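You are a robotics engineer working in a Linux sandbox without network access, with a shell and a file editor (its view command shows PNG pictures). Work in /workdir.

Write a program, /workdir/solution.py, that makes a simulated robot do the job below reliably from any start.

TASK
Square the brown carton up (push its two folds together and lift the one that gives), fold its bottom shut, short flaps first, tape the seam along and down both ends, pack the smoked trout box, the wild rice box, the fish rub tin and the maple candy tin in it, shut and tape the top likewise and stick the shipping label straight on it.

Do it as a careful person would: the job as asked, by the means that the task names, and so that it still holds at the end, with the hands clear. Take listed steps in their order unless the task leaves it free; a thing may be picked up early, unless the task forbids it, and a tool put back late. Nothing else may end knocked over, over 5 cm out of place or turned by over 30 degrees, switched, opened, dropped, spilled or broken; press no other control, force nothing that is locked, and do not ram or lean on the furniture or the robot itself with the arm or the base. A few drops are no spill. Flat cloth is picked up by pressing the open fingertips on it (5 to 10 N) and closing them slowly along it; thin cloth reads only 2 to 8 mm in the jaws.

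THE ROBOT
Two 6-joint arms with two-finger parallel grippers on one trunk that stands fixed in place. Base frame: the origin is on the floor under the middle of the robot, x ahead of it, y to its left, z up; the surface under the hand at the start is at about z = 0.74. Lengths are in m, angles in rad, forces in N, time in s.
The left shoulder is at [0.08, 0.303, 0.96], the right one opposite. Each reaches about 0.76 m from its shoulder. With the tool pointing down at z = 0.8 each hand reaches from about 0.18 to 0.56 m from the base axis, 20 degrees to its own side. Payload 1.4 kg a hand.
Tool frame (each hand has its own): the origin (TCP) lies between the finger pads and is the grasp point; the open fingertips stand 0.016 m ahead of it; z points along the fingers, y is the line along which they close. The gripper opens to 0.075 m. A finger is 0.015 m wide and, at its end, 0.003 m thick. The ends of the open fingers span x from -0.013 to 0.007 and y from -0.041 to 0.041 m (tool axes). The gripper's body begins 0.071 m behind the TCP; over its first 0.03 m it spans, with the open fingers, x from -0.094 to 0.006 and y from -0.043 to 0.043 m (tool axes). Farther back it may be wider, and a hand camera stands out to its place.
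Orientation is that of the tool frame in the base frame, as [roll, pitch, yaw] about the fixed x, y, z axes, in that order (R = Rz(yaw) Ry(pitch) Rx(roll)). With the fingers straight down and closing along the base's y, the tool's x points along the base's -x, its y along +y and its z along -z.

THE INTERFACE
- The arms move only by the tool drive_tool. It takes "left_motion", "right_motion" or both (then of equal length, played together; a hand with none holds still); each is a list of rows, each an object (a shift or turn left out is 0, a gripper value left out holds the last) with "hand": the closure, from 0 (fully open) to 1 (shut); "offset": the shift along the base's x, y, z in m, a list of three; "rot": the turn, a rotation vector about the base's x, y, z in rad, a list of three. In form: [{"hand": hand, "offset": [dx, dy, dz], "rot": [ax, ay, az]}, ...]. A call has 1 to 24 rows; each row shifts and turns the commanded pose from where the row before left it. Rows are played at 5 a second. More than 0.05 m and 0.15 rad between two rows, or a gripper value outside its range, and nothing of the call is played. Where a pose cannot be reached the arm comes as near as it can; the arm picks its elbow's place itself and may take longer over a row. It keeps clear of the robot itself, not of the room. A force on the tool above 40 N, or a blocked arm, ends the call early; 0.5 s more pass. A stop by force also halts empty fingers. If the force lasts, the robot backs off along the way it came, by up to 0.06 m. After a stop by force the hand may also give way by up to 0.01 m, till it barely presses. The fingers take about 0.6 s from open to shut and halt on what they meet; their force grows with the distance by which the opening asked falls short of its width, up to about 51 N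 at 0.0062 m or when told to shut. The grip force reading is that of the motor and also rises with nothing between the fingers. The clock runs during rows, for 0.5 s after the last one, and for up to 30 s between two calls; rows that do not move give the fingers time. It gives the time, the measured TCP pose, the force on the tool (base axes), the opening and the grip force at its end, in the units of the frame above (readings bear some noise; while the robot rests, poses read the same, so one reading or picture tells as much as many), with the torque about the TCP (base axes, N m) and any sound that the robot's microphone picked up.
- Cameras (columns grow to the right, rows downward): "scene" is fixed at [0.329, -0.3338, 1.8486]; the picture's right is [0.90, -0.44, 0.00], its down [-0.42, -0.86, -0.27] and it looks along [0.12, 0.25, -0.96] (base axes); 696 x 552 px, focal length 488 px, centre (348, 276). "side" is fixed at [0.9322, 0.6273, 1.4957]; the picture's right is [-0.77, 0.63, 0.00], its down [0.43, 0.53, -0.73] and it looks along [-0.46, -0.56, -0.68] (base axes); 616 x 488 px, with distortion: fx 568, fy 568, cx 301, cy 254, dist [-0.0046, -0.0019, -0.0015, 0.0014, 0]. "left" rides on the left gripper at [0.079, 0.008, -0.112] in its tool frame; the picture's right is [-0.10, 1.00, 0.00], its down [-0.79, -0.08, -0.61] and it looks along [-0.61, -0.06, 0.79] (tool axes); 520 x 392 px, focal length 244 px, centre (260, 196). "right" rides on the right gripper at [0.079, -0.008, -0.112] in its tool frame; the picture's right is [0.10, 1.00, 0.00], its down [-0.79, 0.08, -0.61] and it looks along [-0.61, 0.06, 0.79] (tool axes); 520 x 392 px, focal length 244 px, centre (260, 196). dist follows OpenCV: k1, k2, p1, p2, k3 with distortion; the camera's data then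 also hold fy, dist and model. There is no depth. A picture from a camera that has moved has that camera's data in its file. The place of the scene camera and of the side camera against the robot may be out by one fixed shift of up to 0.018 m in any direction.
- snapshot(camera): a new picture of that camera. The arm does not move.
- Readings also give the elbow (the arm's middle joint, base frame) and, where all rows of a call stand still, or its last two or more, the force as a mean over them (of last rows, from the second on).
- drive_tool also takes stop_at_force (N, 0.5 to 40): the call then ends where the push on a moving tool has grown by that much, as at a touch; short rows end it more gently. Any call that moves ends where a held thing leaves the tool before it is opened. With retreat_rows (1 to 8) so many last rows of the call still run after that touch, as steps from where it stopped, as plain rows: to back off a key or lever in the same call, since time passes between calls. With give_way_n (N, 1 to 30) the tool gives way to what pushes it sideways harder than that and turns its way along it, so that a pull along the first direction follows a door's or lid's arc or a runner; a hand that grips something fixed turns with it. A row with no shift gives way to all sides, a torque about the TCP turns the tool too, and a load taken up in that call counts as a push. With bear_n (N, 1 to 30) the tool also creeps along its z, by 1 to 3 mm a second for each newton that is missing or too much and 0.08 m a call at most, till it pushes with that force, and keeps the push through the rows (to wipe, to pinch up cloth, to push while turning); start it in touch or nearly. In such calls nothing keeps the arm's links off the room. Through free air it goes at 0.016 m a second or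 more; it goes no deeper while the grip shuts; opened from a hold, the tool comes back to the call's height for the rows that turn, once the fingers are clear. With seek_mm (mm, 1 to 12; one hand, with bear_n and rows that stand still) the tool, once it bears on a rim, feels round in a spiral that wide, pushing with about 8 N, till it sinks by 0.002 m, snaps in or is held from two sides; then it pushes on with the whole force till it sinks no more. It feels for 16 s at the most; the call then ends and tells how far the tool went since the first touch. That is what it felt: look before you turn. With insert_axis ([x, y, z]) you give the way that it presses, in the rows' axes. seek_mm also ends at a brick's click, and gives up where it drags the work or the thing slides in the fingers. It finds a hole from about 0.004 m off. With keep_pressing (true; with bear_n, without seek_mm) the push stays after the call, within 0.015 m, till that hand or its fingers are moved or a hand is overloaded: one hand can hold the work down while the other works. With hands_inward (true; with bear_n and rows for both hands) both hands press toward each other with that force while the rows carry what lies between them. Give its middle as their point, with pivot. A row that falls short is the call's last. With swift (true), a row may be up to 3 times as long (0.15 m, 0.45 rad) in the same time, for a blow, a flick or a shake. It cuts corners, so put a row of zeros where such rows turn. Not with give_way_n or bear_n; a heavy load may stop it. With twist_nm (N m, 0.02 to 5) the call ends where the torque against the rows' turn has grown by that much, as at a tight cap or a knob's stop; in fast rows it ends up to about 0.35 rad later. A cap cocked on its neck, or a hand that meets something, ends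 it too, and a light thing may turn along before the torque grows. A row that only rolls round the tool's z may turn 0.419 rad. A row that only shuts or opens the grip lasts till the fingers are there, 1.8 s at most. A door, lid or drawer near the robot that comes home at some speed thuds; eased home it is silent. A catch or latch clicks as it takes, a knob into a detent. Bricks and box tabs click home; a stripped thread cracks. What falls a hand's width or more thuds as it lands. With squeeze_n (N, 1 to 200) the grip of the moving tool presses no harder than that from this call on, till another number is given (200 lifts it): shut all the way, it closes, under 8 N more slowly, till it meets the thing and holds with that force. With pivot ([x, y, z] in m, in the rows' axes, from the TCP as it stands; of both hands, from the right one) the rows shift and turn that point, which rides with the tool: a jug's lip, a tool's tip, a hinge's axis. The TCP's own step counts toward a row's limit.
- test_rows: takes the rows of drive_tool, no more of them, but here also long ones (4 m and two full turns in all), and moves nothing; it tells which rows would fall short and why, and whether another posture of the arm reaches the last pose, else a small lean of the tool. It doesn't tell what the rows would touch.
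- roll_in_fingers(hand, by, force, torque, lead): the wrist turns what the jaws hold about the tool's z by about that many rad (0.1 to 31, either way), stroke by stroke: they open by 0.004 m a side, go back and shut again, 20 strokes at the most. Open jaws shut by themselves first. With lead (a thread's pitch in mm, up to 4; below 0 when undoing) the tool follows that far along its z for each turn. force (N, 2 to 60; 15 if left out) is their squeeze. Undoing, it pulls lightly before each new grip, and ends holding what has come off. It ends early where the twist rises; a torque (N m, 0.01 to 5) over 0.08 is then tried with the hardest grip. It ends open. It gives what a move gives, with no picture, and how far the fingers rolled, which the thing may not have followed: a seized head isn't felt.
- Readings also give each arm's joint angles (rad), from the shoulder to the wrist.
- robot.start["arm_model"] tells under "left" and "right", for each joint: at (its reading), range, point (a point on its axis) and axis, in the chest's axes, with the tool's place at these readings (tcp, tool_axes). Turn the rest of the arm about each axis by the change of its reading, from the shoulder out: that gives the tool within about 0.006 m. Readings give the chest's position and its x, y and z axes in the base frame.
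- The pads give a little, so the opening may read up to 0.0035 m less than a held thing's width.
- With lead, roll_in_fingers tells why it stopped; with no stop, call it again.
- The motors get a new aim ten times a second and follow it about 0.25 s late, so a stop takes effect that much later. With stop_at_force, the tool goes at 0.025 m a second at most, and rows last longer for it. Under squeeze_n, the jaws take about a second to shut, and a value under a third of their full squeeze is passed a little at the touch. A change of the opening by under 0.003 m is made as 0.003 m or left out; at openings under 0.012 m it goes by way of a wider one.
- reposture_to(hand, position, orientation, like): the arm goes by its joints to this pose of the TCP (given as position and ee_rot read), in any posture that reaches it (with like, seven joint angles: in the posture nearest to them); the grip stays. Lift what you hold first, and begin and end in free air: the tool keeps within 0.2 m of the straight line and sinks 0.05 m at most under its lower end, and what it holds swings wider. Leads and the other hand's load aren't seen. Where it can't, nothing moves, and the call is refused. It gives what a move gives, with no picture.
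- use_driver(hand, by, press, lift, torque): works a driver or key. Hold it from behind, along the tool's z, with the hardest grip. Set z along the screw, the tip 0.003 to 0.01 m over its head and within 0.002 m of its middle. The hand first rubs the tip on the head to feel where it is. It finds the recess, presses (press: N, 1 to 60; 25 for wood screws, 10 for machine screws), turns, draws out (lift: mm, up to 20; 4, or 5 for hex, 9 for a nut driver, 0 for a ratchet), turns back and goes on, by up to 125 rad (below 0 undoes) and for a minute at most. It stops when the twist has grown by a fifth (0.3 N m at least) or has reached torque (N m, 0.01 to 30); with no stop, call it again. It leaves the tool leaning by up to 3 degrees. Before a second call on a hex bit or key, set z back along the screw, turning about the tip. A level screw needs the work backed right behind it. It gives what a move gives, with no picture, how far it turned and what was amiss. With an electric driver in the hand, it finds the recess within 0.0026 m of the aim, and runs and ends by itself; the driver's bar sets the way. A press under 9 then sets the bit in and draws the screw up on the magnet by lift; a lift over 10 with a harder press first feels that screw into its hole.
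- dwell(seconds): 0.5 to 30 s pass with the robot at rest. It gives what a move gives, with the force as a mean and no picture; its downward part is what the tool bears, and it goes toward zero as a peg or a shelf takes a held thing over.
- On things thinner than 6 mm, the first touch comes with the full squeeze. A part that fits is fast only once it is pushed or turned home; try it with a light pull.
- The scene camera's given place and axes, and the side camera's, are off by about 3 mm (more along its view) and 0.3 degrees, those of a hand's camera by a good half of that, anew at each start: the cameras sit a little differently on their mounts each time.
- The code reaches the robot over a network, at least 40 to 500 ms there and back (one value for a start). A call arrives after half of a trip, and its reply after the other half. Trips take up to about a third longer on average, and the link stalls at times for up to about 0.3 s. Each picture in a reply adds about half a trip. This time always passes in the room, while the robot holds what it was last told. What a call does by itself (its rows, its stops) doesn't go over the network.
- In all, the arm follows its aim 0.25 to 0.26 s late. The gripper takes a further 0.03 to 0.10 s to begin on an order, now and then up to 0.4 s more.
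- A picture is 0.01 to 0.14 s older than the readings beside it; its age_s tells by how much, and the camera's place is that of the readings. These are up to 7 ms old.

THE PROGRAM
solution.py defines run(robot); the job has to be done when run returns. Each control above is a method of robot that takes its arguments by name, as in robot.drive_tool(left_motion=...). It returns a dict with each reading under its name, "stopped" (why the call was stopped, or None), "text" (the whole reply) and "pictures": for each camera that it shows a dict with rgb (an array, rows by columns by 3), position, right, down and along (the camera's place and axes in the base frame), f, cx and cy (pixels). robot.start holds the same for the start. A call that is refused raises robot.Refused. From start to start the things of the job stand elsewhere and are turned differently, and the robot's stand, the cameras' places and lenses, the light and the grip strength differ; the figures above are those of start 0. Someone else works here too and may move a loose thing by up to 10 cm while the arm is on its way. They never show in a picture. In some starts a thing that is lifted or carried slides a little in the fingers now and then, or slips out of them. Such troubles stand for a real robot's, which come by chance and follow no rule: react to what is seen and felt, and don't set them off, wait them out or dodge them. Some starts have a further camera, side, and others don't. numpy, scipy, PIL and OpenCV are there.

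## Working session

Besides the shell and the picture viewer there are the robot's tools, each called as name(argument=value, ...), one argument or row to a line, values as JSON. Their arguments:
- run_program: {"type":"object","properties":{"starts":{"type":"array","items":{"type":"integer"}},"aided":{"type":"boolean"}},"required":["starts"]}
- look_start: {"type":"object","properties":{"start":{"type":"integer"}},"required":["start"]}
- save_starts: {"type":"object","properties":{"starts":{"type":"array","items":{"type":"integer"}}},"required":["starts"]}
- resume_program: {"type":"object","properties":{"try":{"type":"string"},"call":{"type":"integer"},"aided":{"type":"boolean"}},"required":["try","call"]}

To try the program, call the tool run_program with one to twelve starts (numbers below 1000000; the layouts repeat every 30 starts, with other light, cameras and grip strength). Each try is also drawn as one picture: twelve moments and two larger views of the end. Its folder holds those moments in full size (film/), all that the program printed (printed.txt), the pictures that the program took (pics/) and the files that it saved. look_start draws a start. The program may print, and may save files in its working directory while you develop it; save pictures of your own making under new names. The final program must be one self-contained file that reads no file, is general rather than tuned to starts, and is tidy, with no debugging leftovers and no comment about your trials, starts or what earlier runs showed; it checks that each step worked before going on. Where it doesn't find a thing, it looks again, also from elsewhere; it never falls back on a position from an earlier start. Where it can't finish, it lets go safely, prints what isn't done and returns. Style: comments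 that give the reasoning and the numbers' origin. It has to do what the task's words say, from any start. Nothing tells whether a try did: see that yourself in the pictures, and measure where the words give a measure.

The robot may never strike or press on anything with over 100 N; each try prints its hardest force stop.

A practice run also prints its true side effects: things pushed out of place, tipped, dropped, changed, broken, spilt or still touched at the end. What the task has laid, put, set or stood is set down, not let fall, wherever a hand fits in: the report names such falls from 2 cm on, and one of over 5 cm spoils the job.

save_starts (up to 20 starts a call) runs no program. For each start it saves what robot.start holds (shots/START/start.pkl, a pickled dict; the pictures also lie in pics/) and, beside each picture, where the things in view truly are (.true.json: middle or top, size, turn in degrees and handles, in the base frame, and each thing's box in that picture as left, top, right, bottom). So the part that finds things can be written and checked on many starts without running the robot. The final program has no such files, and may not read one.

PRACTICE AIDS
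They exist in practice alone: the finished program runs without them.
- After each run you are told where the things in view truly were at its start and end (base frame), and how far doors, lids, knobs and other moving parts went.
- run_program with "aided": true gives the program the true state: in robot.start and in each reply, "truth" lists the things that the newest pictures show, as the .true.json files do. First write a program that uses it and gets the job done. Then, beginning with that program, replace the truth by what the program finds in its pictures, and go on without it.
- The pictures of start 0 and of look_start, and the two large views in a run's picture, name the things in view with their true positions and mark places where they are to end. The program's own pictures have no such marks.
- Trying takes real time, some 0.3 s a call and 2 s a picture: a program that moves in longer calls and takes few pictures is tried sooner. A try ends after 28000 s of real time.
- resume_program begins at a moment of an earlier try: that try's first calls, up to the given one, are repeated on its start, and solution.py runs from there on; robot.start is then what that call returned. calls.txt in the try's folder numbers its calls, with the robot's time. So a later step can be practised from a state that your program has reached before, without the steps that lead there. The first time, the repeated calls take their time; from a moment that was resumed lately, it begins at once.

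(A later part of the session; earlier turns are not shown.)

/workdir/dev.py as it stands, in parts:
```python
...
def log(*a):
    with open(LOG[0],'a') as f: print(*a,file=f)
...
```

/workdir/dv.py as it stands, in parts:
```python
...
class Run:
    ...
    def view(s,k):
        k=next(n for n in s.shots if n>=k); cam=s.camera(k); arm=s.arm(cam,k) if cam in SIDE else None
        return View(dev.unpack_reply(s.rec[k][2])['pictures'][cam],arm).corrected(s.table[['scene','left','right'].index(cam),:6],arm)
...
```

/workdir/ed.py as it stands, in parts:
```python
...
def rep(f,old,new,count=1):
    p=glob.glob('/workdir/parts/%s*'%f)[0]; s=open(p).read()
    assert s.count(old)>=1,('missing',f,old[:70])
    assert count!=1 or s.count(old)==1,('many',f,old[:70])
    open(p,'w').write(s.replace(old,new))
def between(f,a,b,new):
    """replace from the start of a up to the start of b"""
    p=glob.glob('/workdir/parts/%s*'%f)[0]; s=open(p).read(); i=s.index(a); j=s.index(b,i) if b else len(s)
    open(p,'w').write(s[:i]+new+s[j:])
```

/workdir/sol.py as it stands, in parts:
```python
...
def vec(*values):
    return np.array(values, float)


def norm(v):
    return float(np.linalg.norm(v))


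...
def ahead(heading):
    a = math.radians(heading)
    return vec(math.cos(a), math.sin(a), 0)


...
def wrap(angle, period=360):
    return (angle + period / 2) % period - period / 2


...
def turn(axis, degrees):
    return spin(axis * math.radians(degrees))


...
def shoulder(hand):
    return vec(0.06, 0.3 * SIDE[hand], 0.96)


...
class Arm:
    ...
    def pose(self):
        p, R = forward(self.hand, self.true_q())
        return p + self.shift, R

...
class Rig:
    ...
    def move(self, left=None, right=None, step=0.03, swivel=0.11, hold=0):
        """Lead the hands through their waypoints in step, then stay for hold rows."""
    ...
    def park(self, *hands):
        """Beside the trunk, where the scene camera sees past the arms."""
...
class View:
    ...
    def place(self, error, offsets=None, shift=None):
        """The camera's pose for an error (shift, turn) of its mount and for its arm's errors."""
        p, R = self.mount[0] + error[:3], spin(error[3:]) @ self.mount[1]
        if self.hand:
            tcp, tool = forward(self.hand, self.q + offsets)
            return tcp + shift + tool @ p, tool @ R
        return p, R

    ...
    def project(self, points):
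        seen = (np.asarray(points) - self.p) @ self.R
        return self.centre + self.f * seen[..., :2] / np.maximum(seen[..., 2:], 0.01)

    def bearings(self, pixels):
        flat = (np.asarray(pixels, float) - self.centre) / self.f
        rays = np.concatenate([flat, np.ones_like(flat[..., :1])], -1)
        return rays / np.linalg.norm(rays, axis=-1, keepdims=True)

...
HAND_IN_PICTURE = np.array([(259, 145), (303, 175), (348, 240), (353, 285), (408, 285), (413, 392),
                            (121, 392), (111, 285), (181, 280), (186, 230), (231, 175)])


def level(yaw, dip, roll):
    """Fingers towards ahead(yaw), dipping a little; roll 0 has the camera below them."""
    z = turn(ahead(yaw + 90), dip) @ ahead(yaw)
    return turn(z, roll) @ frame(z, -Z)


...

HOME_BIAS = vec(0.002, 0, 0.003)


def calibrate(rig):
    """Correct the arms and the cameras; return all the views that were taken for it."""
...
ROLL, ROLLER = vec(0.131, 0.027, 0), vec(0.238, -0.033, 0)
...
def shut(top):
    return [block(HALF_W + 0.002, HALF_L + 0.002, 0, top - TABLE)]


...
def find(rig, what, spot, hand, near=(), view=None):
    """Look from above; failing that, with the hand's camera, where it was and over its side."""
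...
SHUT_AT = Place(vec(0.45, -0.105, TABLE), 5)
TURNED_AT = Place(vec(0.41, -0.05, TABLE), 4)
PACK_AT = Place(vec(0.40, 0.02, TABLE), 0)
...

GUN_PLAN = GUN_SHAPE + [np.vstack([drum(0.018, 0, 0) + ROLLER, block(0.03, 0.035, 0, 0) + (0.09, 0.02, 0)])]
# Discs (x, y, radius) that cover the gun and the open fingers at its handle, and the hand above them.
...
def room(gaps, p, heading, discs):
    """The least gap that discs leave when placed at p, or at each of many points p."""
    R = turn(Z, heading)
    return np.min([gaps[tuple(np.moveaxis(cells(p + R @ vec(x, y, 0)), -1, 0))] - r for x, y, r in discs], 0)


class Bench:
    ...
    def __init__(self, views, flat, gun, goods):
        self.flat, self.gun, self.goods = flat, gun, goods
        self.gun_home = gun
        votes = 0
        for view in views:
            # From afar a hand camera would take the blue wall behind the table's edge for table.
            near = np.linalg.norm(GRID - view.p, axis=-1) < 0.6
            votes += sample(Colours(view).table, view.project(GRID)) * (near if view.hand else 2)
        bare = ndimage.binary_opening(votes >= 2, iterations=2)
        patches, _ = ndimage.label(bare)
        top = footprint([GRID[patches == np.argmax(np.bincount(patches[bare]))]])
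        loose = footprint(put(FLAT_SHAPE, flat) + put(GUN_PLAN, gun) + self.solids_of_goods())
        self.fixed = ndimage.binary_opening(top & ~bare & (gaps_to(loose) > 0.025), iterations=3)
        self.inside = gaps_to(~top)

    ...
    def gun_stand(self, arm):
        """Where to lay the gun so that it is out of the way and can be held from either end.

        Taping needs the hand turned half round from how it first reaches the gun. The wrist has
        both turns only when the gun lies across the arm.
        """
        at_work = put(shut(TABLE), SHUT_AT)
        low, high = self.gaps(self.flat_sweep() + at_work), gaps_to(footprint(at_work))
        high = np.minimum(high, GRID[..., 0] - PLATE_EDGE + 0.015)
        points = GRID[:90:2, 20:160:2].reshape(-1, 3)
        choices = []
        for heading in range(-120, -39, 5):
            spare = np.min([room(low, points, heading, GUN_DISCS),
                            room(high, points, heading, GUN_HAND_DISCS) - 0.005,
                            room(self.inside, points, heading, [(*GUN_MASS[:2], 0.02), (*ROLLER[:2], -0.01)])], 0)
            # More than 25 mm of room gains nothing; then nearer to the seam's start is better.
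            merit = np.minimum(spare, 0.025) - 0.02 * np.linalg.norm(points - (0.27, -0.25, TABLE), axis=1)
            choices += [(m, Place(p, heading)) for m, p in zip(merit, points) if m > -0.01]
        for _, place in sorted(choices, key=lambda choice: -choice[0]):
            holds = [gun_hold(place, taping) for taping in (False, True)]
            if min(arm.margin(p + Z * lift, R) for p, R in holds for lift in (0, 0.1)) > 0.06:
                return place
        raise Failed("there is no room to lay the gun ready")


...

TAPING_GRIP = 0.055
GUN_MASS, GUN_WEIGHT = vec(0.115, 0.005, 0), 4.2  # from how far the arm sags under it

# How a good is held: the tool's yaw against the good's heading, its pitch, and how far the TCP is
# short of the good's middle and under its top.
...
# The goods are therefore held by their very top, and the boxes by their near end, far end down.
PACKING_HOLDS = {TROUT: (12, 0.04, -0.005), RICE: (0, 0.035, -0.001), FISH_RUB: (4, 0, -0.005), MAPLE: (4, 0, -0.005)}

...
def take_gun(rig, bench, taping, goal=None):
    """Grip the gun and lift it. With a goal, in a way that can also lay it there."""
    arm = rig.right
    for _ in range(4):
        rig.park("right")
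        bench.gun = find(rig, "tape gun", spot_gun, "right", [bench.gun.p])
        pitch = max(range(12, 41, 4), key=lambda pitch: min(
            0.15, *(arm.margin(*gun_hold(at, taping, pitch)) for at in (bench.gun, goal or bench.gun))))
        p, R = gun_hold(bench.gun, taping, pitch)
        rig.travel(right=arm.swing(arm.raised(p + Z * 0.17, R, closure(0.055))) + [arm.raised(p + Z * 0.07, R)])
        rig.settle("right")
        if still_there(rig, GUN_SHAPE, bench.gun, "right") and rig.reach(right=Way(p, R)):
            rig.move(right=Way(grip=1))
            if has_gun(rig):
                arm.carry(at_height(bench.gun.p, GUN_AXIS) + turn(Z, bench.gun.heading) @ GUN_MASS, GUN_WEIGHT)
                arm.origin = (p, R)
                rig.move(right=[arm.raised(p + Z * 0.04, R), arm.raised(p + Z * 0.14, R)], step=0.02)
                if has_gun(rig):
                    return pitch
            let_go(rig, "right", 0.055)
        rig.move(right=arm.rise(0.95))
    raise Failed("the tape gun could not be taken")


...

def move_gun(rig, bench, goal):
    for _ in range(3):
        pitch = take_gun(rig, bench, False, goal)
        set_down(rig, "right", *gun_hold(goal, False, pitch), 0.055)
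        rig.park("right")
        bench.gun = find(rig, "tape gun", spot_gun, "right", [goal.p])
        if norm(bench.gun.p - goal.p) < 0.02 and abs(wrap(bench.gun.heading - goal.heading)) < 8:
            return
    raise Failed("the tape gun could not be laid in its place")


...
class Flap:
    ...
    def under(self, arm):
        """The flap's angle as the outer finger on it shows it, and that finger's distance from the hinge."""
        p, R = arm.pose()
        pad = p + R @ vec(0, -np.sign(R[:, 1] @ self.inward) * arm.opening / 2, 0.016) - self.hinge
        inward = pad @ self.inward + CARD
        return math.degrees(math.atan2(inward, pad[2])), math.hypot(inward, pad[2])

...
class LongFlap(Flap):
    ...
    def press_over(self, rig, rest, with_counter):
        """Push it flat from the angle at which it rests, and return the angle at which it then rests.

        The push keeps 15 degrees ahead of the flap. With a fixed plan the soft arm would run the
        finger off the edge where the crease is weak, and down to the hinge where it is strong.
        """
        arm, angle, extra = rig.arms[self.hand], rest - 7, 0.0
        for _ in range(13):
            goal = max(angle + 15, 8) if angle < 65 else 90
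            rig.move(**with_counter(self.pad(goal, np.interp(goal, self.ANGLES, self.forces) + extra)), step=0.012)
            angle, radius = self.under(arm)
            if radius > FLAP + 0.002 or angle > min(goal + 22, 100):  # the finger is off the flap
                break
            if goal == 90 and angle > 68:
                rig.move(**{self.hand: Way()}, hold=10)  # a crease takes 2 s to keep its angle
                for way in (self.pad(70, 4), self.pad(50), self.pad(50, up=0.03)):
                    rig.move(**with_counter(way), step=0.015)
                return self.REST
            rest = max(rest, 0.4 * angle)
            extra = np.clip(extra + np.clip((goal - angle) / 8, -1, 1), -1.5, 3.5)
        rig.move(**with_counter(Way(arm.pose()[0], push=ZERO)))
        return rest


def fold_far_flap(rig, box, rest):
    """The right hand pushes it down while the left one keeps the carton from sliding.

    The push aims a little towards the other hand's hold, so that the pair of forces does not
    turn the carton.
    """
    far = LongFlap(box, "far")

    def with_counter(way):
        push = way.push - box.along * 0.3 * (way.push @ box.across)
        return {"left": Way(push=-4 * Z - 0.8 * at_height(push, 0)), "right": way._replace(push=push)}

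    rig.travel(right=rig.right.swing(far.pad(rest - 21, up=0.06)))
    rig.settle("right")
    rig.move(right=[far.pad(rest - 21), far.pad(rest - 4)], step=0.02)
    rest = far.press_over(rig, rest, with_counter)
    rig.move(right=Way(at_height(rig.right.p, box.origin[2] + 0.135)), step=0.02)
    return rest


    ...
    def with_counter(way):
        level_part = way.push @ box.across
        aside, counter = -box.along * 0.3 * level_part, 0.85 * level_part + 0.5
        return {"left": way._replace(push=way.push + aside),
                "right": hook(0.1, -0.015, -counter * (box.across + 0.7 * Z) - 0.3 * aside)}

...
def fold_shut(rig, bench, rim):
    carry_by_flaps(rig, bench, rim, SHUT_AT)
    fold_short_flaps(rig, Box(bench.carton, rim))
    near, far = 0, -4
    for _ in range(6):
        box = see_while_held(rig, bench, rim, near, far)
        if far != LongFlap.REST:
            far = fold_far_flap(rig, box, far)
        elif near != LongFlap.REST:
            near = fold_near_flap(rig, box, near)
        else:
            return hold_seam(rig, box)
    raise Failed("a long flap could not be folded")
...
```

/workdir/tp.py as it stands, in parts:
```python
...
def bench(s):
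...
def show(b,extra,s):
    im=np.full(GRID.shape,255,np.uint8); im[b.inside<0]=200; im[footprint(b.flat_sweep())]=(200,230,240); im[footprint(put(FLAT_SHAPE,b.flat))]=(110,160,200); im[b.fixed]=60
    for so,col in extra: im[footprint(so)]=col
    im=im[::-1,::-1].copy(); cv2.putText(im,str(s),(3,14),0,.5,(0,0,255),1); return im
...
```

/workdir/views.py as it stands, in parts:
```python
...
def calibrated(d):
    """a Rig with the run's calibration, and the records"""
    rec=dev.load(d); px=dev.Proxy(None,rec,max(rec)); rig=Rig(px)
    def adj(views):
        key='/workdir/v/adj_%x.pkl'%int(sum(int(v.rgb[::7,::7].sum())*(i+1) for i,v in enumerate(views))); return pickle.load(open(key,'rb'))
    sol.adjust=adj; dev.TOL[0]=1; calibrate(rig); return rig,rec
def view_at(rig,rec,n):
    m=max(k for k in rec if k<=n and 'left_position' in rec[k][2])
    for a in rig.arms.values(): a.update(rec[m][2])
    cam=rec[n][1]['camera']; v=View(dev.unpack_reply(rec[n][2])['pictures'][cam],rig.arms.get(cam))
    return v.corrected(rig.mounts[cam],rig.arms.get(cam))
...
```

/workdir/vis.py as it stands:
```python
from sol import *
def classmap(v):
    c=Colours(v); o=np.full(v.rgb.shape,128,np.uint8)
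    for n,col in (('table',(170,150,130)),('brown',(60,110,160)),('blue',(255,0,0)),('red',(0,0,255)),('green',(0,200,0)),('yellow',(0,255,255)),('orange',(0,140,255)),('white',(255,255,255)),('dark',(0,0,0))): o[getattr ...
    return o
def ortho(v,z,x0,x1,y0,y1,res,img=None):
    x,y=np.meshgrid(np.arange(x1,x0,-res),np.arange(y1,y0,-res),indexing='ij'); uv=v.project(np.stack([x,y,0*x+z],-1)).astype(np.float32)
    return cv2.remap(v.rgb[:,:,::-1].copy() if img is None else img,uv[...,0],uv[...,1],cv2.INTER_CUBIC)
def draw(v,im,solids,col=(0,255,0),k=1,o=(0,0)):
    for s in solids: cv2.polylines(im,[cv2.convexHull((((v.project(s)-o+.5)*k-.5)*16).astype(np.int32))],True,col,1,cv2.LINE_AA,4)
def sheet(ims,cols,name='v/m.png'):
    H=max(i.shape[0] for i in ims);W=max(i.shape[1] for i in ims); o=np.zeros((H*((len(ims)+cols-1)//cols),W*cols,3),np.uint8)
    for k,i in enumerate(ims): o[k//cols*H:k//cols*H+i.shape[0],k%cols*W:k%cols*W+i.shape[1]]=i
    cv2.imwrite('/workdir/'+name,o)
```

```bash
cd /workdir && cat ed.py tp.py | head -60; ./lg 089_21 228 245; ./lg 089_9 222 250; ./lg 089_10 1 2 >/dev/null; grep -n "take_gun\|set_down\|tape_seam\|lay_tape" runs/089_start10/log.txt | grep -v '\*' | tail -32 | cut -c1-150
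```

```text
# edit helper: rep('file prefix', old, new)
import glob
def rep(f,old,new,count=1):
    p=glob.glob('/workdir/parts/%s*'%f)[0]; s=open(p).read()
    assert s.count(old)>=1,('missing',f,old[:70])
    assert count!=1 or s.count(old)==1,('many',f,old[:70])
    open(p,'w').write(s.replace(old,new))
def between(f,a,b,new):
    """replace from the start of a up to the start of b"""
    p=glob.glob('/workdir/parts/%s*'%f)[0]; s=open(p).read(); i=s.index(a); j=s.index(b,i) if b else len(s)
    open(p,'w').write(s[:i]+new+s[j:])
# offline test of the planners on the true layouts
from tv import *
from vis import *
st0=pickle.load(open('shots/0/start.pkl','rb')); AL,AR=Arm('left',st0),Arm('right',st0)
def bench(s):
    T=tr(s); v=View(pickle.load(open('shots/%d/start.pkl'%s,'rb'))['pictures']['scene'],None)
    P=lambda k,a=0:Place(at_height(T[k]['centre'],TABLE),T[k]['yaw']+a)
    b=Bench.__new__(Bench); f=spot_flat(v)
    if 'brown carton' in T: c=P('brown carton',90); f=Place(c.p-.08*ahead(c.heading+90),wrap(c.heading))
    g=T.get('blue tape gun'); b.flat=f; b.gun=b.gun_home=Place(at_height(g['handles'][0],TABLE),g['yaw']) if g else spot_gun(v)
    b.goods={g:P(g.name) for g in GOODS if g.name in T}
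    c=Colours(v); tb=sample(c.table,v.project(GRID))>.5; e=np.nonzero(tb.mean(1)>.12)[0].min(); top=(GRID[...,0]>=GRID[e,0,0])&(abs(GRID[...,1])<.72); b.inside=gaps_to(~top)
    L=P('shipping label',90) if 'shipping label' in T else Place(vec(.55,-.52,TABLE),0)
    lf=(sample((np.log(v.rgb[...,0]+8.)-np.log(v.rgb[...,2]+8.)+.27),v.project(GRID))>.38)&(sample(c.light,v.project(GRID))>.3)&(GRID[...,0]>.55)&(abs(GRID[...,1])<.2); lf=footprint([GRID[ndimage.binary_opening(lf&~(gaps_to(footprint(put(FLAT_SHAPE,f)))<.02),iterations=1)]])
    b.fixed=footprint(put([block(.06,.062,0,0)+X*.026,block(.057,.038,0,0)],L))|lf
    return b,L
def show(b,extra,s):
    im=np.full(GRID.shape,255,np.uint8); im[b.inside<0]=200; im[footprint(b.flat_sweep())]=(200,230,240); im[footprint(put(FLAT_SHAPE,b.flat))]=(110,160,200); im[b.fixed]=60
    for so,col in extra: im[footprint(so)]=col
    im=im[::-1,::-1].copy(); cv2.putText(im,str(s),(3,14),0,.5,(0,0,255),1); return im
if __name__=='__main__':
  ims=[]
  for s in range(30):
    b,L=bench(s); t0=time.time(); ex=[(b.solids_of_goods(),(190,190,255))]; o=''
    try:
        g=b.gun_stand(AR); ex.append((put(GUN_PLAN,g),(255,100,0))); o+='gun %s %d room %.3f'%(g.p[:2].round(2),g.heading,room(b.gaps(b.flat_sweep()+put(shut(TABLE),SHUT_AT)),g.p,g.heading,GUN_DISCS))
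    except Failed as e: o+=str(e)
    keep=np.minimum(gaps_to(footprint(b.flat_sweep()))-.01,GRID[...,1]-GOODS_FROM_Y)
    for _ in range(8):
        todo=[g for g,p in b.goods.items() if room(keep,p.p,p.heading,discs_of(g))<-.005 or not best_hold(AL,b,g,p,True)]
        if not todo: break
        for g in todo:
            h=best_hold(AL,b,g,b.goods[g],False)
            if h: break
        else: o+=' STUCK %s'%[g.name for g in todo]; break
        try: b.goods[g]=spot_for(AL,b,g,h,keep); o+=' %s(p%d%s)'%(g.name[:4],h.pitch,'' if is_tin(g) else ' y%d'%wrap(h.yaw,180))
        except Failed as e: o+=str(e); break
    ex.append((b.solids_of_goods(),(0,0,200))); ims.append(show(b,ex,s)); print(s,o,'%.1fs'%(time.time()-t0))
  sheet(ims,5)
228 = fit_carton (444,-105 h-0.2 () 0.593) T B[90 95 90 90]
229 = spot_gun 270,-221 h-64.9 T -
231 take_gun:1148 R[0,0,3 r1 w54.9] B[90 95 90 90] G 272,-221,769 y-65 t0 
233 = still_there True 
234 reach:380 R[17,4,10 r4 w55.2] B[90 95 90 90] 
235 take_gun:1159 R[-2,-3,1 r1 w54.9] c 448,-108,871 h-0.8 t90 w92 B[90 95 90 90] G 279,-219,769 y-67 t0 
237 take_gun:1143 R[-1,0,0 r0 w54.9] B[90 95 90 90] T[0 - -2 4] G - 
238 = spot_gun 276,-219 h-66.4 T -
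240 take_gun:1148 R[-1,2,1 r1 w54.9] c 447,-108,871 h-1.0 t90 w92 B[90 95 90 90] G 279,-219,769 y-67 t0 
243 = still_there True 
244 reach:380 R[17,7,10 r5 w55.2] B[90 95 90 89] T[- -0 -6 -] 
245 take_gun:1159 R[-1,1,-2 r1 w54.9] c 449,-108,871 h-1.0 t90 w92 B[90 95 90 90] G 287,-216,769 y-69 t0 
222 = fit_carton (438,-108 h-1.4 () 0.449) T B[90 95 90 90]
223 = spot_gun 271,-232 h-64.9 T -
225 take_gun:1148 R[-2,-3,0 r0 w55.4] c 441,-110,871 h-2.6 t90 w92 B[90 95 90 90] G 273,-228,769 y-65 t0 
228 = still_there False 
229 take_gun:1159 R[-1,-1,1 r1 w55.4] 
231 take_gun:1143 R[-3,-2,-1 r1 w55.4] B[90 95 90 90] G - 
232 = spot_gun 271,-232 h-64.9 T -
234 take_gun:1148 R[-3,-2,-1 r1 w55.4] c 441,-110,871 h-2.6 t90 w92 B[90 95 90 90] G 273,-228,769 y-65 t0 
236 = still_there True 
237 reach:380 R[19,4,11 r5 w55.7] B[90 95 90 90] 
238 take_gun:1159 R[-1,-2,1 r1 w55.4] c 446,-111,871 h-2.3 t90 w92 B[90 95 90 90] G 279,-226,769 y-66 t0 
240 take_gun:1143 R[-3,0,-2 r1 w55.4] B[90 95 90 90] T[-0 - -3 4] G - 
241 = spot_gun 276,-229 h-66.0 T -
243 take_gun:1148 R[-1,-1,-1 r0 w55.4] c 444,-111,871 h-2.3 t90 w92 B[90 95 90 90] G 279,-226,769 y-66 t0 
244 = still_there False 
245 take_gun:1159 R[-2,-1,-2 r1 w55.4] 
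247 take_gun:1143 R[-4,-1,-1 r1 w55.4] B[90 95 90 90] T[-0 - -2 3] G - 
248 = spot_gun 277,-232 h-65.2 T -
250 take_gun:1148 R[-3,-1,-4 r1 w55.4] c 444,-111,871 h-2.6 t90 w92 B[90 95 90 90] G 279,-226,769 y-66 t0 
473:478 902s take_gun:1151 R[1,-2,0 r0 w21.9]  G 518,-316,769 y-70 t0 
474:479 905s take_gun:1155 R[-2,-1,-7 r1 w21.9]  T[90 95 90 90] G 516,-318,892 y-71 t19 
475:480 911s tape_seam:1760 R[0,-2,-3 r1 w21.9]  T[90 95 90 90] G 453,-334,1099 y28 t97 
476:481 913s lay_tape:1717 R[-1,-2,-4 r1 w21.9]  T[90 95 90 90] G 454,-302,1020 y33 t96 
479:484 915s lay_tape:1719 R[-1,-2,0 r0 w21.9]  T[90 95 90 90] G 452,-279,1023 y26 t97 
480:485 917s lay_tape:1721 R[-2,-1,-1 r1 w21.9]  T[90 95 90 90] G 451,-279,1022 y28 t97 
481:486 918s lay_tape:1721 R[-6,-1,-16 r3 w21.9]  T[90 95 90 90] G 449,-279,1034 y40 t94 heard: rip, snap, rip
482:487 919s lay_tape:1721 R[-5,-1,-18 r4 w21.9] D81  T[90 95 90 90] G 449,-279,1055 y43 t94 
483:488 920s lay_tape:1723 R[0,4,8 r3 w21.9]  T[90 95 90 90] G 446,-244,1099 y-13 t99 heard: rip
484:489 922s lay_tape:1724 R[-1,-2,-2 r0 w21.9]  T[90 95 90 90] G 444,-217,1109 y-51 t97 
485:490 923s lay_tape:1725 R[-2,-3,-3 r1 w21.9]  T[90 95 90 90] G 441,-173,1104 y-63 t96 
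486:491 925s lay_tape:1727 R[-1,-1,-5 r1 w21.9]  T[90 95 90 90] G 442,-172,1091 y-67 t95 heard: rip
487:492 926s lay_tape:1727 R[-1,-4,-5 r1 w21.9]  T[90 95 90 90] G 441,-150,1091 y-67 t96 heard: rip
488:493 927s lay_tape:1727 R[0,-4,-6 r2 w21.9]  T[90 95 90 90] G 440,-119,1091 y-69 t95 heard: rip
489:495 934s lay_tape:1730 L[-1,0,-4 r1 w0.0] c 448,-108,792 h4.1 t90 w92 T[90 95 90 90] G 440,-119,1091 y-69 t95 
490:496 937s lay_tape:1731 R[0,-4,-6 r1 w21.9]  T[90 95 90 90] G 432,18,1071 y-76 t95 heard: rip
491:497 940s lay_tape:1732 R[0,-3,-3 r2 w21.9]  T[90 95 90 90] G 424,161,1020 y-79 t94 heard: snap
492:498 941s lay_tape:1733 R[-1,-3,4 r1 w21.9]  G 419,209,999 y-79 t94 
493:499 944s lay_tape:1734 R[-1,-5,3 r1 w21.9]  G 418,267,905 y-81 t92 
494:500 945s lay_tape:1735 R[-2,-4,3 r1 w21.9]  G 419,269,864 y-81 t91 
495:501 950s lay_tape:1736 L[-2,2,0 r0 w0.0]  T[90 95 90 90] G 419,269,864 y-81 t91 
497:503 953s lay_tape:1738 L[3,-3,5 r1 w0.0] D96  T[90 95 90 90] G 418,269,864 y-81 t91 
498:504 954s lay_tape:1739 R[-2,-5,-12 r2 w21.9]  T[90 95 90 90] G 416,257,845 y-81 t91 
499:505 955s lay_tape:1740 R[3,-9,-11 r3 w21.9]  T[90 95 90 90] G 421,252,848 y-82 t91 
500:506 957s lay_tape:1741 R[5,-10,-2 r2 w21.9]  T[90 95 90 90] G 424,252,825 y-83 t91 
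501:507 958s lay_tape:1742 R[2,-8,-3 r2 w21.9]  T[90 95 90 90] G 424,255,822 y-82 t91 
502:509 964s lay_tape:1743 L[-1,2,-2 r0 w0.0]  G 424,255,822 y-82 t91 
503:510 966s lay_tape:1747 R[0,-4,-7 r1 w21.9]  G 419,219,925 y-79 t94 
504:511 968s lay_tape:1747 R[1,-5,-5 r0 w21.9]  G 423,152,995 y-75 t96 
505:512 970s lay_tape:1747 R[0,-4,2 r1 w21.9]  G 422,190,1005 y-75 t96 
506:513 972s lay_tape:1747 R[-1,-4,3 r1 w21.9]  G 418,239,1007 y-75 t96 
507:== 513 FAILED the tape was not cut @tape_top:1781 tape_seam:1761 lay_tape:1749
```

```bash
cd /workdir && cat > t4.py <<'E'
from views import *
np.set_printoptions(precision=4,suppress=True,linewidth=220)
rig,rec=calibrated('runs/094_start10')
ims=[]
for n in (481,497,499,501):
    v=view_at(rig,rec,n); p,R=rig.right.pose(); t=[t for t in rec[n][2]['truth'] if 'gun' in t['name']][0]
    h=R.T@(vec(*t['handles'][0])-p); c=R.T@(vec(*t['centre'])-vec(*t['handles'][0])); tilt=-math.degrees(math.atan2(c[2],c[0]))
    print(n,h,c,tilt,{k:t[k] for k in t if k not in('name',)})
    im=v.rgb[...,::-1].copy()
    for T,col in ((0,(0,255,0)),(tilt,(0,0,255))):
      for r in (.04,.055):
        ring=np.array([ahead(a)*r for a in range(0,360,6)])+vec(ROLL[0]-TAPING_GRIP,-ROLL[1],-0.024)
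        for u in v.project(p+ring@(R@turn(Y,T)).T): cv2.circle(im,tuple(int(round(x)) for x in u),1,col,-1)
    ims.append(im)
cv2.imwrite('v/m.png',np.vstack([np.hstack(ims[:2]),np.hstack(ims[2:])]))
E
./py t4.py
```

```text
481 [-0.0564  0.0019 -0.0061] [ 0.0921 -0.0184  0.0111] -6.869025213287371 {'centre': [0.465, -0.346, 1.005], 'size': [0.307, 0.125, 0.058], 'yaw': 28.0, 'tilt': 97, 'foot_top_z': [0.846, 1.164], 'handles': [[0.453, -0.334, 1.098]]}
497 [-0.0599 -0.0013  0.0016] [ 0.0929 -0.0181  0.0002] -0.10272639469666883 {'centre': [0.572, -0.399, 0.769], 'size': [0.307, 0.125, 0.058], 'yaw': -69.0, 'tilt': 0, 'foot_top_z': [0.74, 0.798], 'handles': [[0.523, -0.318, 0.769]]}
499 [-0.0633  0.0024  0.003 ] [ 0.0935 -0.0181  0.0011] -0.693097943715197 {'centre': [0.566, -0.401, 0.913], 'size': [0.307, 0.125, 0.058], 'yaw': -70.0, 'tilt': 19, 'foot_top_z': [0.844, 0.982], 'handles': [[0.52, -0.32, 0.893]]}
501 [-0.0567  0.0016 -0.0059] [ 0.0921 -0.0181  0.0093] -5.79154339020349 {'centre': [0.463, -0.346, 1.006], 'size': [0.307, 0.125, 0.058], 'yaw': 31.0, 'tilt': 96, 'foot_top_z': [0.847, 1.164], 'handles': [[0.453, -0.334, 1.099]]}
```

View /workdir/v/m.png

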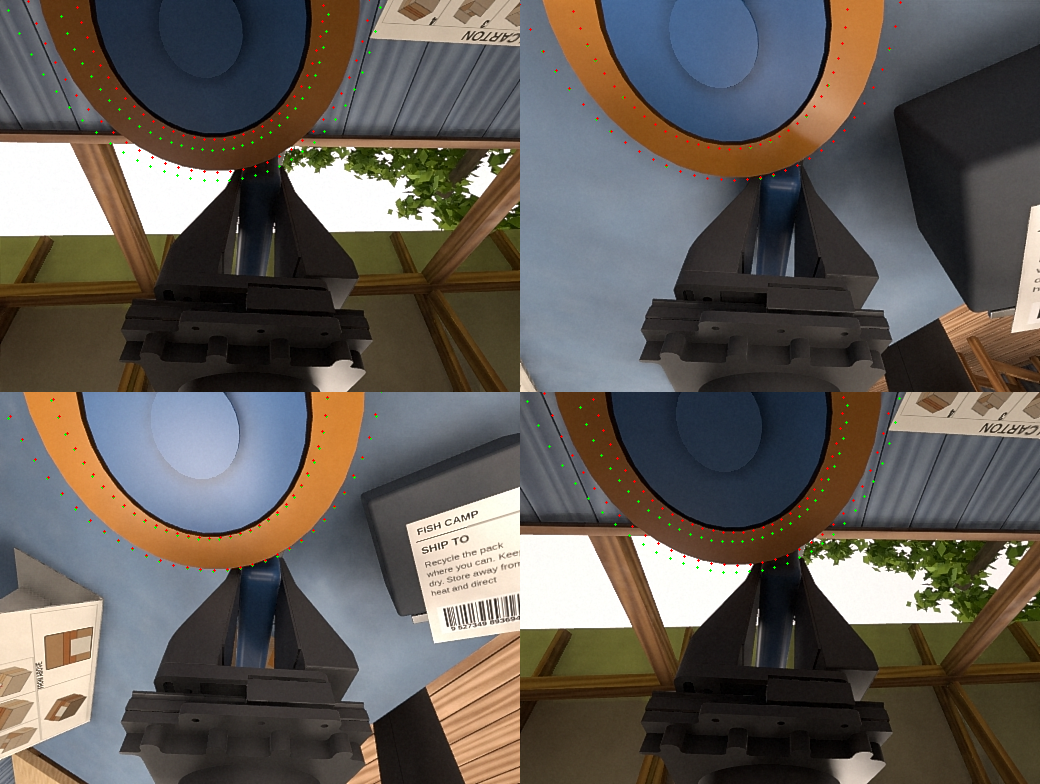

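```bash
cd /workdir && cat solution.py; cat runs/093_start23/solution.py 2>/dev/null | head -30; cat > t4.py <<'E'
from views import *
np.set_printoptions(precision=4,suppress=True,linewidth=220)
rig,rec=calibrated('runs/094_start10')
def seat(view,p,R):
    logs=np.log(cv2.GaussianBlur(view.rgb.astype(np.float32),(0,0),1.0)+8)
    patches,_=ndimage.label(logs[...,0]-logs[...,2]<0.45)
    hub=ndimage.binary_fill_holes(patches==patches[40,200])
    rim=np.argwhere(hub&~ndimage.binary_erosion(hub,border_value=1))[:,::-1]
    eye=R.T@(view.p-p); rays=view.bearings(rim)@view.R.T@R
    flat=rays[:,:2]/rays[:,2:]
    c=np.linalg.lstsq(np.c_[2*flat,np.ones(len(flat))],(flat**2).sum(1),rcond=None)[0]
    radii=np.linalg.norm(flat-c[:2],axis=1)
    return eye,c[:2],radii.mean(),radii.std()
for n in (481,497,499,501):
    v=view_at(rig,rec,n); p,R=rig.right.pose(); t=[t for t in rec[n][2]['truth'] if 'gun' in t['name']][0]
    h=R.T@(vec(*t['handles'][0])-p); c=R.T@(vec(*t['centre'])-vec(*t['handles'][0])); tilt=-math.degrees(math.atan2(c[2],c[0]))
    eye,m,r,sd=seat(v,p,R)
    print(n,h,'%.1f'%tilt,eye,m,'%.4f %.4f'%(r,sd),[eye+np.append(m,1)*H/r for H in(.038,.040)])
E
./py t4.py
```

```text
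import sys; sys.path.insert(0,'/workdir')
import dev
from sol import *
def exp(rig,L):
    px=rig.robot; bench=L['bench']
    def pk(n):
        rig.look('right'); px.peek('right',n); dev.log(n,px.n,[t for t in px.truth.values() if 'gun' in t['name']])
    pk('a')
    rig.move(right=L['beside']); set_down(rig,'right',*gun_hold(bench.stand,True),0.055,over=0.16)
    rig.park('right'); g=find(rig,'gun',spot_gun,'right',[bench.stand.p]); p,R=gun_hold(g,True); arm=rig.right
    rig.travel(right=arm.swing(arm.raised(p + Z * 0.17, R, closure(0.055))) + [arm.raised(p + Z * 0.07, R)]); rig.reach(right=Way(p,R)); rig.move(right=Way(grip=1)); pk('b')
    arm.carry(at_height(g.p, GUN_AXIS) + turn(Z, g.heading) @ GUN_MASS, GUN_WEIGHT)
    rig.move(right=[arm.raised(p + Z * 0.04, R), arm.raised(p + Z * 0.14, R)], step=0.02); pk('c')
    rig.move(right=[L['beside'], gun_at(L['level_box'], -0.18, -0.04, 93)], swivel=0.1); pk('d')
dev.EXP.append(exp)
def run(robot): dev.run(robot,99)
import sys; sys.path.insert(0,'/workdir')
import dev
from sol import *
def after(rig,bench):
    px=rig.robot; rig.park(*SIDE); top=RIM_UPSIDE_DOWN+CARD
    box=Box(see_shut(rig,bench.carton,top),top)
    for hand,side in SIDE.items():
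        arm=rig.arms[hand]
        w=Way(box.at(0,side*.17,0),down(box.heading-90*side,5),0)
        rig.travel(**{hand:arm.swing(arm.raised(w.p+Z*.06,w.R,0))+[w,Way(),Way()]}); rig.look(hand); px.peek(hand,'e')
        rig.travel(**{hand:arm.rise(0.99)}); rig.park(hand)
def run(robot): dev.run(robot,6,after=after)
481 [-0.0564  0.0019 -0.0061] -6.9 [ 0.0834 -0.0079 -0.1144] [-0.0931 -0.1885] 0.3579 0.0026 [array([ 0.0735, -0.0279, -0.0082]), array([ 0.073 , -0.029 , -0.0026])]
497 [-0.0599 -0.0013  0.0016] -0.1 [ 0.0825 -0.0072 -0.1129] [-0.1087 -0.2053] 0.3797 0.0014 [array([ 0.0716, -0.0277, -0.0128]), array([ 0.0711, -0.0288, -0.0075])]
499 [-0.0633  0.0024  0.003 ] -0.7 [ 0.082  -0.007  -0.1128] [-0.1105 -0.2041] 0.3779 0.0014 [array([ 0.0708, -0.0276, -0.0122]), array([ 0.0703, -0.0286, -0.0069])]
501 [-0.0567  0.0016 -0.0059] -5.8 [ 0.0833 -0.0078 -0.1143] [-0.0962 -0.1926] 0.3649 0.0024 [array([ 0.0733, -0.0278, -0.0101]), array([ 0.0727, -0.0289, -0.0047])]
```

```bash
cd /workdir && cat > t4.py <<'E'
from views import *
np.set_printoptions(precision=4,suppress=True,linewidth=220)
rig,rec=calibrated('runs/094_start10')
def seat(view,p,R,HUB,FZ,free=False):
    logs=np.log(cv2.GaussianBlur(view.rgb.astype(np.float32),(0,0),1.0)+8)
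    patches,_=ndimage.label(logs[...,0]-logs[...,2]<0.45)
    hub=ndimage.binary_fill_holes(patches==patches[40,200])
    rim=np.argwhere(hub&~ndimage.binary_erosion(hub,border_value=1))[:,::-1]
    eye=R.T@(view.p-p); rays=view.bearings(rim)@view.R.T@R
    def miss(x):
        T=turn(Y,x[2]*1000); e,r=eye@T,rays@T
        q=e+r*(FZ+(x[3] if free else 0)-e[2])/r[:,2:]
        return np.linalg.norm(q[:,:2]-x[:2],axis=1)-HUB
    f=optimize.least_squares(miss,(.076,-.027,0,0),x_scale=1e-3)
    return f.x*(1,1,1000,1),np.std(f.fun).round(5)
for n in (481,497,499,501):
    v=view_at(rig,rec,n); p,R=rig.right.pose(); t=[t for t in rec[n][2]['truth'] if 'gun' in t['name']][0]
    h=R.T@(vec(*t['handles'][0])-p); c=R.T@(vec(*t['centre'])-vec(*t['handles'][0])); tilt=-math.degrees(math.atan2(c[2],c[0]))
    print(n,'left_position' in rec[n][2],h,'%.1f'%tilt,seat(v,p,R,.0345,-.022),seat(v,p,R,.0345,-.022,True))
E
./py t4.py
```

```text
481 False [-0.0564  0.0019 -0.0061] -6.9 (array([ 0.074 , -0.026 , -3.2011,  0.    ]), np.float64(0.00017)) (array([ 0.0731, -0.026 , -7.2717, -0.0051]), np.float64(0.00013))
497 False [-0.0599 -0.0013  0.0016] -0.1 (array([ 0.0726, -0.0258, -0.0008,  0.    ]), np.float64(0.00013)) (array([ 0.0724, -0.0258, -1.371 , -0.0017]), np.float64(0.00012))
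499 False [-0.0633  0.0024  0.003 ] -0.7 (array([ 0.0718, -0.0257, -0.4529,  0.    ]), np.float64(0.00012)) (array([ 0.0716, -0.0256, -1.7227, -0.0016]), np.float64(0.00011))
501 False [-0.0567  0.0016 -0.0059] -5.8 (array([ 0.0739, -0.026 , -1.8404,  0.    ]), np.float64(0.00018)) (array([ 0.073 , -0.0259, -6.0798, -0.0054]), np.float64(0.00012))
```

```bash
cd /workdir && grep -n "^==" runs/089_start12/log.txt | tail -4; W=150 ./st 089_12 4 200 18 | grep -v "fold_short\|carry_by" | head -90
```

```text
91:== 2 square the carton up (call 95, 202 s)
148:== 3 stand it bottom up (call 152, 318 s)
168:== 4 fold its bottom shut (call 172, 351 s)
253:== 270 FAILED a long flap could not be folded @shut_bottom:1769 fold_shut:1677
193 flaps:1539 R[-2,-2,-2 r1 w75.0] c 448,-104,871 h5.9 w88 B[-5 127 -0 -2] 
194 flaps:1540 R[-3,-1,-1 r1 w21.4] c 448,-104,871 h5.9 w89 B[-5 158 1 -2] 
195 flaps:1549 L[-1,3,1 r0 w54.9] c 446,-102,871 h6.9 w89 B[2 156 1 -2] 
197 flaps:1550 L[2,3,10 r1 w54.6] c 448,-104,871 h5.9 w89 B[124 156 1 -2] 
198 flaps:1551 L[-2,0,-3 r1 w35.0] c 448,-104,871 h5.9 w89 B[72 156 1 -2] 
200 flaps:1553 L[-5,1,4 r1 w35.0] c 448,-104,871 h5.9 w90 B[97 156 1 -2] 
201 flaps:1554 R[-3,2,-4 r1 w69.8] c 448,-104,871 h5.9 w90 B[96 95 2 -2] 
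202 held:1560 R[-3,2,-5 r1 w69.8] 
203 = fit_carton (451,-104 h6.5 (0.469 -2.59 99.7 93.9 -0.5) 0.84) T c 448,-104,871 h5.9 w90 B[96 95 2 -2]
205 flap:1620 R[-3,2,-2 r1 w49.6] 
208 flap:1622 R[3,-1,-6 r1 w49.6] c 448,-106,872 h5.6 w89 B[97 95 3 1] 
209 over:1593 L[-2,2,4 r0 w35.3] R[-3,0,-8 r2 w49.9] c 442,-106,871 h2.1 w92 B[96 95 2 13] 
210 over:1593 L[-3,1,4 r1 w35.3] R[-1,1,-7 r1 w50.2] c 440,-107,871 h1.8 w92 B[96 95 3 23] 
211 over:1593 L[-5,1,4 r1 w35.3] R[12,0,1 r3 w50.2] c 438,-108,871 h0.8 w92 B[96 95 3 24] 
212 over:1593 L[-5,1,4 r1 w35.3] R[15,1,4 r4 w50.2] c 438,-108,871 h0.8 w92 B[96 95 3 25] 
213 over:1593 L[-5,1,3 r2 w35.3] R[12,1,3 r3 w50.2] c 438,-109,871 h0.8 w92 B[96 95 3 29] 
214 over:1593 L[-5,1,4 r2 w35.3] R[8,1,2 r3 w50.2] c 438,-109,871 h0.8 w92 B[96 95 3 39] 
215 over:1593 L[-4,1,4 r1 w35.3] R[-11,-1,-14 r4 w49.9] c 438,-108,871 h0.8 w92 B[96 95 3 80] 
216 over:1593 L[2,0,5 r1 w35.0] R[-21,-6,-17 r7 w49.3] c 455,-108,871 h2.6 w90 B[96 95 -3 91] 
217 over:1604 L[2,0,5 r1 w35.0] R[-3,1,1 r1 w49.0] c 455,-108,871 h1.5 w92 B[96 95 -5 86] 
218 flap:1624 R[-3,2,-2 r1 w49.6] c 452,-108,871 h1.8 w92 B[96 95 -2 49] 
220 held:1560 R[-2,0,-5 r1 w49.6] c 450,-108,871 h1.8 w92 B[96 95 -2 49] 
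221 = fit_carton (454,-109 h2.0 (-3.12 49 98.9 93.3 2) 0.86) T c 450,-108,871 h1.8 w92 B[96 95 -2 49]
223 flap:1620 R[-4,1,-7 r2 w49.6] 
225 flap:1622 R[8,1,7 r3 w49.6] c 448,-109,871 h1.8 w91 B[95 95 1 58] 
226 over:1593 L[5,1,4 r1 w35.3] R[-29,4,-18 r8 w49.9] c 450,-110,871 h1.3 w92 B[95 95 -0 73] 
227 over:1604 L[4,-1,5 r1 w35.0] R[1,3,3 r1 w49.6] c 450,-110,871 h1.3 w92 B[95 95 -0 63] 
228 flap:1624 R[-3,2,-6 r1 w49.6] c 450,-110,871 h1.3 w91 B[95 95 0 49] 
230 held:1560 R[-4,3,-3 r1 w49.6] c 450,-110,871 h1.3 w91 B[95 95 -0 49] 
231 = fit_carton (452,-110 h1.6 (-1.72 48.8 97.3 93 2) 0.86) T c 450,-110,871 h1.3 w91 B[95 95 -0 49]
233 flap:1620 R[-4,1,-9 r2 w49.6] 
236 flap:1622 R[9,1,7 r3 w49.6] c 448,-110,871 h1.0 w91 B[95 95 0 59] 
237 over:1593 L[5,0,4 r1 w35.3] R[-28,5,-18 r8 w49.9] c 449,-110,871 h1.0 w91 B[95 95 -0 72] 
238 over:1604 L[4,0,5 r1 w35.0] R[2,3,3 r1 w49.6] c 449,-110,871 h1.0 w91 B[95 95 -0 63] 
239 flap:1624 R[-2,1,-7 r1 w49.6] c 448,-110,871 h0.8 w91 B[95 95 0 49] 
241 held:1560 R[-2,1,-4 r1 w49.6] 
242 = fit_carton (452,-110 h1.2 (-1.56 49.4 97.3 93 2) 0.86) T c 448,-110,871 h0.8 w91 B[95 95 0 49]
244 flap:1620 R[-4,2,-8 r1 w49.6] 
247 flap:1622 R[8,1,6 r3 w49.6] c 446,-110,871 h0.8 w91 B[95 95 0 59] 
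248 over:1593 L[5,0,4 r1 w35.3] R[-28,4,-17 r8 w49.9] c 448,-111,871 h0.3 w91 B[95 95 -0 72] 
249 over:1604 L[4,-1,5 r1 w35.0] R[2,1,2 r1 w49.6] c 448,-111,871 h0.3 w91 B[95 95 -0 63] 
250 flap:1624 R[-2,1,-7 r1 w49.6] c 448,-111,871 h0.5 w91 B[95 95 -0 49] 
252 held:1560 R[-2,2,-3 r1 w49.6] 
253 = fit_carton (451,-111 h0.7 (-1.72 49.4 97.8 93 1.75) 0.859) T c 448,-111,871 h0.5 w91 B[95 95 -0 49]
255 flap:1620 R[-3,2,-11 r2 w49.6] 
257 flap:1622 R[8,1,8 r3 w49.6] c 446,-112,871 h0.3 w91 B[95 95 0 59] 
258 over:1593 L[5,0,4 r1 w35.3] R[-28,5,-16 r8 w49.9] c 448,-112,871 h0.0 w91 B[95 95 -0 71] 
259 over:1604 L[4,-1,5 r1 w35.0] R[3,3,3 r1 w49.6] c 448,-112,871 h0.0 w91 B[95 95 -0 62] 
260 flap:1624 R[-2,1,-8 r1 w49.6] c 448,-112,871 h0.0 w91 B[95 95 -0 49] 
262 held:1560 R[-3,1,-5 r2 w49.6] 
263 = fit_carton (450,-112 h0.3 (-1.72 48.5 97.8 93 2) 0.861) T c 448,-112,871 h0.0 w91 B[95 95 -0 49]
265 flap:1620 R[-3,0,-7 r2 w49.6] 
267 flap:1622 R[7,1,5 r3 w49.6] c 447,-112,871 h0.0 w91 B[95 95 0 61] 
268 over:1593 L[5,0,4 r1 w35.3] R[-30,5,-18 r8 w49.9] c 448,-113,871 h-0.3 w91 B[95 95 -0 74] 
269 over:1604 L[4,-1,5 r1 w35.0] R[1,3,2 r1 w49.6] c 448,-113,871 h-0.3 w91 B[95 95 -0 65] 
270 flap:1624 R[-4,1,-7 r2 w49.6] c 448,-113,871 h-0.3 w91 B[95 95 -0 49] 
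== 270 FAILED a long flap could not be folded @shut_bottom:1769 shut:1677
```

```bash
cd /workdir && cat > e1.py <<'E'
from ed import *
# ---- planner
rep('50','''        at_work = put(shut(TABLE), SHUT_AT)
        low, high''','''        at_work = put(shut(TABLE), SHUT_AT) + put(shut(TABLE), FOLDED_AT)
        low, high''')
rep('50','''            spare = np.min([room(low, points, heading, GUN_DISCS),
                            room(high, points, heading, GUN_HAND_DISCS) - 0.005,
''','''            # The wrist's motor stands out from the hand, away from the shoulder, at the rim's height.
            wrist = points + ahead(heading) * (TAPING_GRIP + LINKS[5][2])
            out = (wrist - shoulder("right")) * (1, 1, 0)
            motor = wrist + 0.06 * out / np.linalg.norm(out, axis=1, keepdims=True)
            spare = np.min([room(low, points, heading, GUN_DISCS),
                            room(high, points, heading, GUN_HAND_DISCS) - 0.005,
                            room(high, motor, heading, [(0, 0, 0.035)]),
''')
rep('50','''TURNED_AT =''','''FOLDED_AT = Place(vec(0.442, -0.108, TABLE), -4)  # folding the long flaps may push it this far
TURNED_AT =''')
rep('50','''TAPING_GRIP = 0.055
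GUN_MASS, GUN_WEIGHT = vec(0.115, 0.005, 0), 4.2  # from how far the arm sags under it

''','')
rep('50','''GUN_PLAN =''','''GUN_MASS, GUN_WEIGHT = vec(0.115, 0.005, 0), 4.2  # from how far the arm sags under it
TAPING_GRIP = 0.055  # from the handle's middle towards the roll
GUN_PLAN =''')
rep('50','''        self.gun_home = gun
''','''        self.gun_home, self.stand, self.carton = gun, None, None
''')
rep('30','''HOME_BIAS = vec(0.002, 0, 0.003)


''','')
rep('30','''def level(yaw''','''HOME_BIAS = vec(0.002, 0, 0.003)  # the mean of true less read TCP, ahead of a shoulder


def level(yaw''')
rep('30','''(231, 175)])


HOME''','''(231, 175)])
HOME''')
# ---- gun
rep('60','''    for _ in range(4):
        rig.park("right")
        bench.gun = find(rig, "tape gun", spot_gun, "right", [bench.gun.p])
''','''    for _ in range(6):
        rig.park("right")
        bench.gun = find(rig, "tape gun", spot_gun, "right", [bench.gun.p])
        if taping and not lies_at(bench.gun, bench.stand):
            move_gun(rig, bench, bench.stand)
''')
rep('60','''        if norm(bench.gun.p - goal.p) < 0.02 and abs(wrap(bench.gun.heading - goal.heading)) < 8:
''','''        if lies_at(bench.gun, goal):
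''')
rep('60','''def move_gun(''','''def lies_at(place, goal):
    return norm(place.p - goal.p) < 0.02 and abs(wrap(place.heading - goal.heading)) < 8


def move_gun(''')
# ---- long flaps
between('75','''        arm, angle, extra = rig.arms[self.hand], rest - 7, 0.0''','''def fold_far_flap''','''        arm, angle, radius, extra, reached = rig.arms[self.hand], rest - 7, 0.062, 0.0, 0.0
        for _ in range(13):
            goal = max(angle + 15, 8) if angle < 65 else 90
            force = np.interp(goal - max(rest, 0), self.ANGLES, self.forces) * 0.062 / np.clip(radius, 0.05, 0.07)
            rig.move(**with_counter(self.pad(goal, force + extra)), step=0.012)
            angle, radius = self.under(arm)
            if radius > FLAP + 0.002 or angle > min(goal + 40, 100):  # the finger is off the flap
                break
            if goal == 90 and angle > 68:
                rig.move(**{self.hand: Way()}, hold=10)  # a crease takes 2 s to keep its angle
                for way in (self.pad(70, 4), self.pad(50), self.pad(50, up=0.03)):
                    rig.move(**with_counter(way), step=0.015)
                return self.REST
            # Push harder while it lags, and stop that at once when it runs ahead.
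            reached, extra = angle, extra if angle < goal + 8 else min(extra, 0)
            extra = np.clip(extra + np.clip((goal - angle) / 8, -1, 1), -1.5, 3.5)
        rig.move(**with_counter(Way(arm.pose()[0], push=ZERO)))
        return max(rest, 0.5 * reached)


''')
rep('50','TROUT: (12, 0.04, -0.005)','TROUT: (18, 0.045, -0.005)')
E
python3 e1.py && ./mk && ./py tp.py | cut -c1-110; grep -n "radius\|under" runs/089_start12/log.txt | head -3
```

```text
0 gun [ 0.24 -0.25] -80 room 0.033 smok(p0 y0) mapl(p0) 0.5s
1 gun [ 0.26 -0.27] -65 room 0.018 smok(p0 y0) wild(p0 y0) fish(p8) mapl(p0) 0.7s
2 gun [ 0.27 -0.27] -90 room 0.029 smok(p0 y0) fish(p0) mapl(p16) 0.6s
3 gun [ 0.27 -0.27] -85 room 0.042 fish(p12) 0.3s
4 gun [ 0.27 -0.27] -70 room 0.051 wild(p24 y0) fish(p32) 0.4s
5 gun [ 0.24 -0.18] -80 room 0.022 smok(p0 y0) fish(p0) mapl(p0) 0.5s
6 gun [ 0.51 -0.34] -85 room 0.025 wild(p0 y0) 0.3s
7 gun [ 0.26 -0.27] -85 room 0.029 wild(p20 y0) fish(p0) mapl(p0) 0.5s
8 gun [ 0.46 -0.37] -80 room 0.026 wild(p0 y0) fish(p0) mapl(p0) 0.7s
9 gun [ 0.35 -0.45] -95 room 0.011 wild(p48 y-35) fish(p0) 0.6s
10 gun [ 0.53 -0.34] -75 room 0.032 wild(p0 y0) fish(p20) mapl(p24) 0.5s
11 gun [ 0.54 -0.4 ] -80 room 0.019 smok(p0 y0) wild(p0 y0) fish(p32) mapl(p28) 0.7s
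12 gun [ 0.26 -0.27] -85 room 0.027 wild(p20 y0) mapl(p0) 0.4s
13 gun [ 0.23 -0.19] -90 room 0.026 smok(p0 y0) mapl(p0) 0.5s
14 gun [ 0.35 -0.36] -80 room 0.028 smok(p0 y0) wild(p0 y0) fish(p48) mapl(p56) 0.7s
15 gun [ 0.27 -0.27] -85 room 0.042 smok(p0 y0) 0.3s
16 gun [ 0.26 -0.4 ] -95 room 0.025 smok(p0 y0) wild(p0 y0) 0.6s
17 gun [ 0.27 -0.27] -75 room 0.035 smok(p0 y0) wild(p0 y0) fish(p24) mapl(p20) 0.8s
18 gun [ 0.27 -0.27] -80 room 0.036 smok(p0 y0) wild(p0 y0) fish(p0) mapl(p0) 0.8s
19 gun [ 0.27 -0.27] -95 room 0.031 fish(p0) 0.3s
20 gun [ 0.24 -0.19] -70 room 0.021 smok(p0 y0) mapl(p0) 0.4s
21 gun [ 0.25 -0.22] -60 room 0.006 wild(p20 y0) fish(p32) 0.5s
22 gun [ 0.24 -0.34] -90 room 0.026 0.2s
23 gun [ 0.5  -0.34] -85 room 0.029 wild(p0 y0) mapl(p16) 0.5s
24 gun [ 0.49 -0.34] -75 room 0.033 smok(p0 y0) fish(p24) mapl(p0) 0.5s
25 gun [ 0.24 -0.26] -70 room 0.026 smok(p0 y0) wild(p0 y0) mapl(p24) 0.5s
26 gun [ 0.27 -0.27] -75 room 0.044 fish(p0) mapl(p0) 0.3s
27 gun [ 0.27 -0.27] -70 room 0.051 smok(p0 y0) wild(p36 y0) fish(p20) 0.5s
28 gun [ 0.3  -0.32] -75 room 0.026 smok(p0 y0) wild(p0 y0) fish(p48) mapl(p0) 0.8s
29 gun [ 0.36 -0.34] -80 room 0.027 mapl(p32) 0.2s
```

```bash
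cd /workdir && python3 - <<'E'
from ed import *
rep('50','[(0, 0, 0.035)]','[(0, 0, 0.04)]')
E
./mk; cat > t5.py <<'E'
from tp import *
ims=[]
for s in (21,9,1,11,22,28):
    b,L=bench(s); g=b.gun_stand(AR); print(s,g)
    ims.append(cv2.resize(show(b,[(put(shut(TABLE),FOLDED_AT),(0,160,0)),(put(GUN_PLAN,g),(255,100,0))],s),None,fx=1.5,fy=1.5))
sheet(ims,2)
E
./py t5.py
```

```text
21 Place(p=array([ 0.24, -0.22,  0.74]), heading=-55)
9 Place(p=array([ 0.35, -0.45,  0.74]), heading=-95)
1 Place(p=array([ 0.26, -0.27,  0.74]), heading=-65)
11 Place(p=array([ 0.54, -0.4 ,  0.74]), heading=-80)
22 Place(p=array([ 0.24, -0.34,  0.74]), heading=-90)
28 Place(p=array([ 0.3 , -0.32,  0.74]), heading=-75)
```

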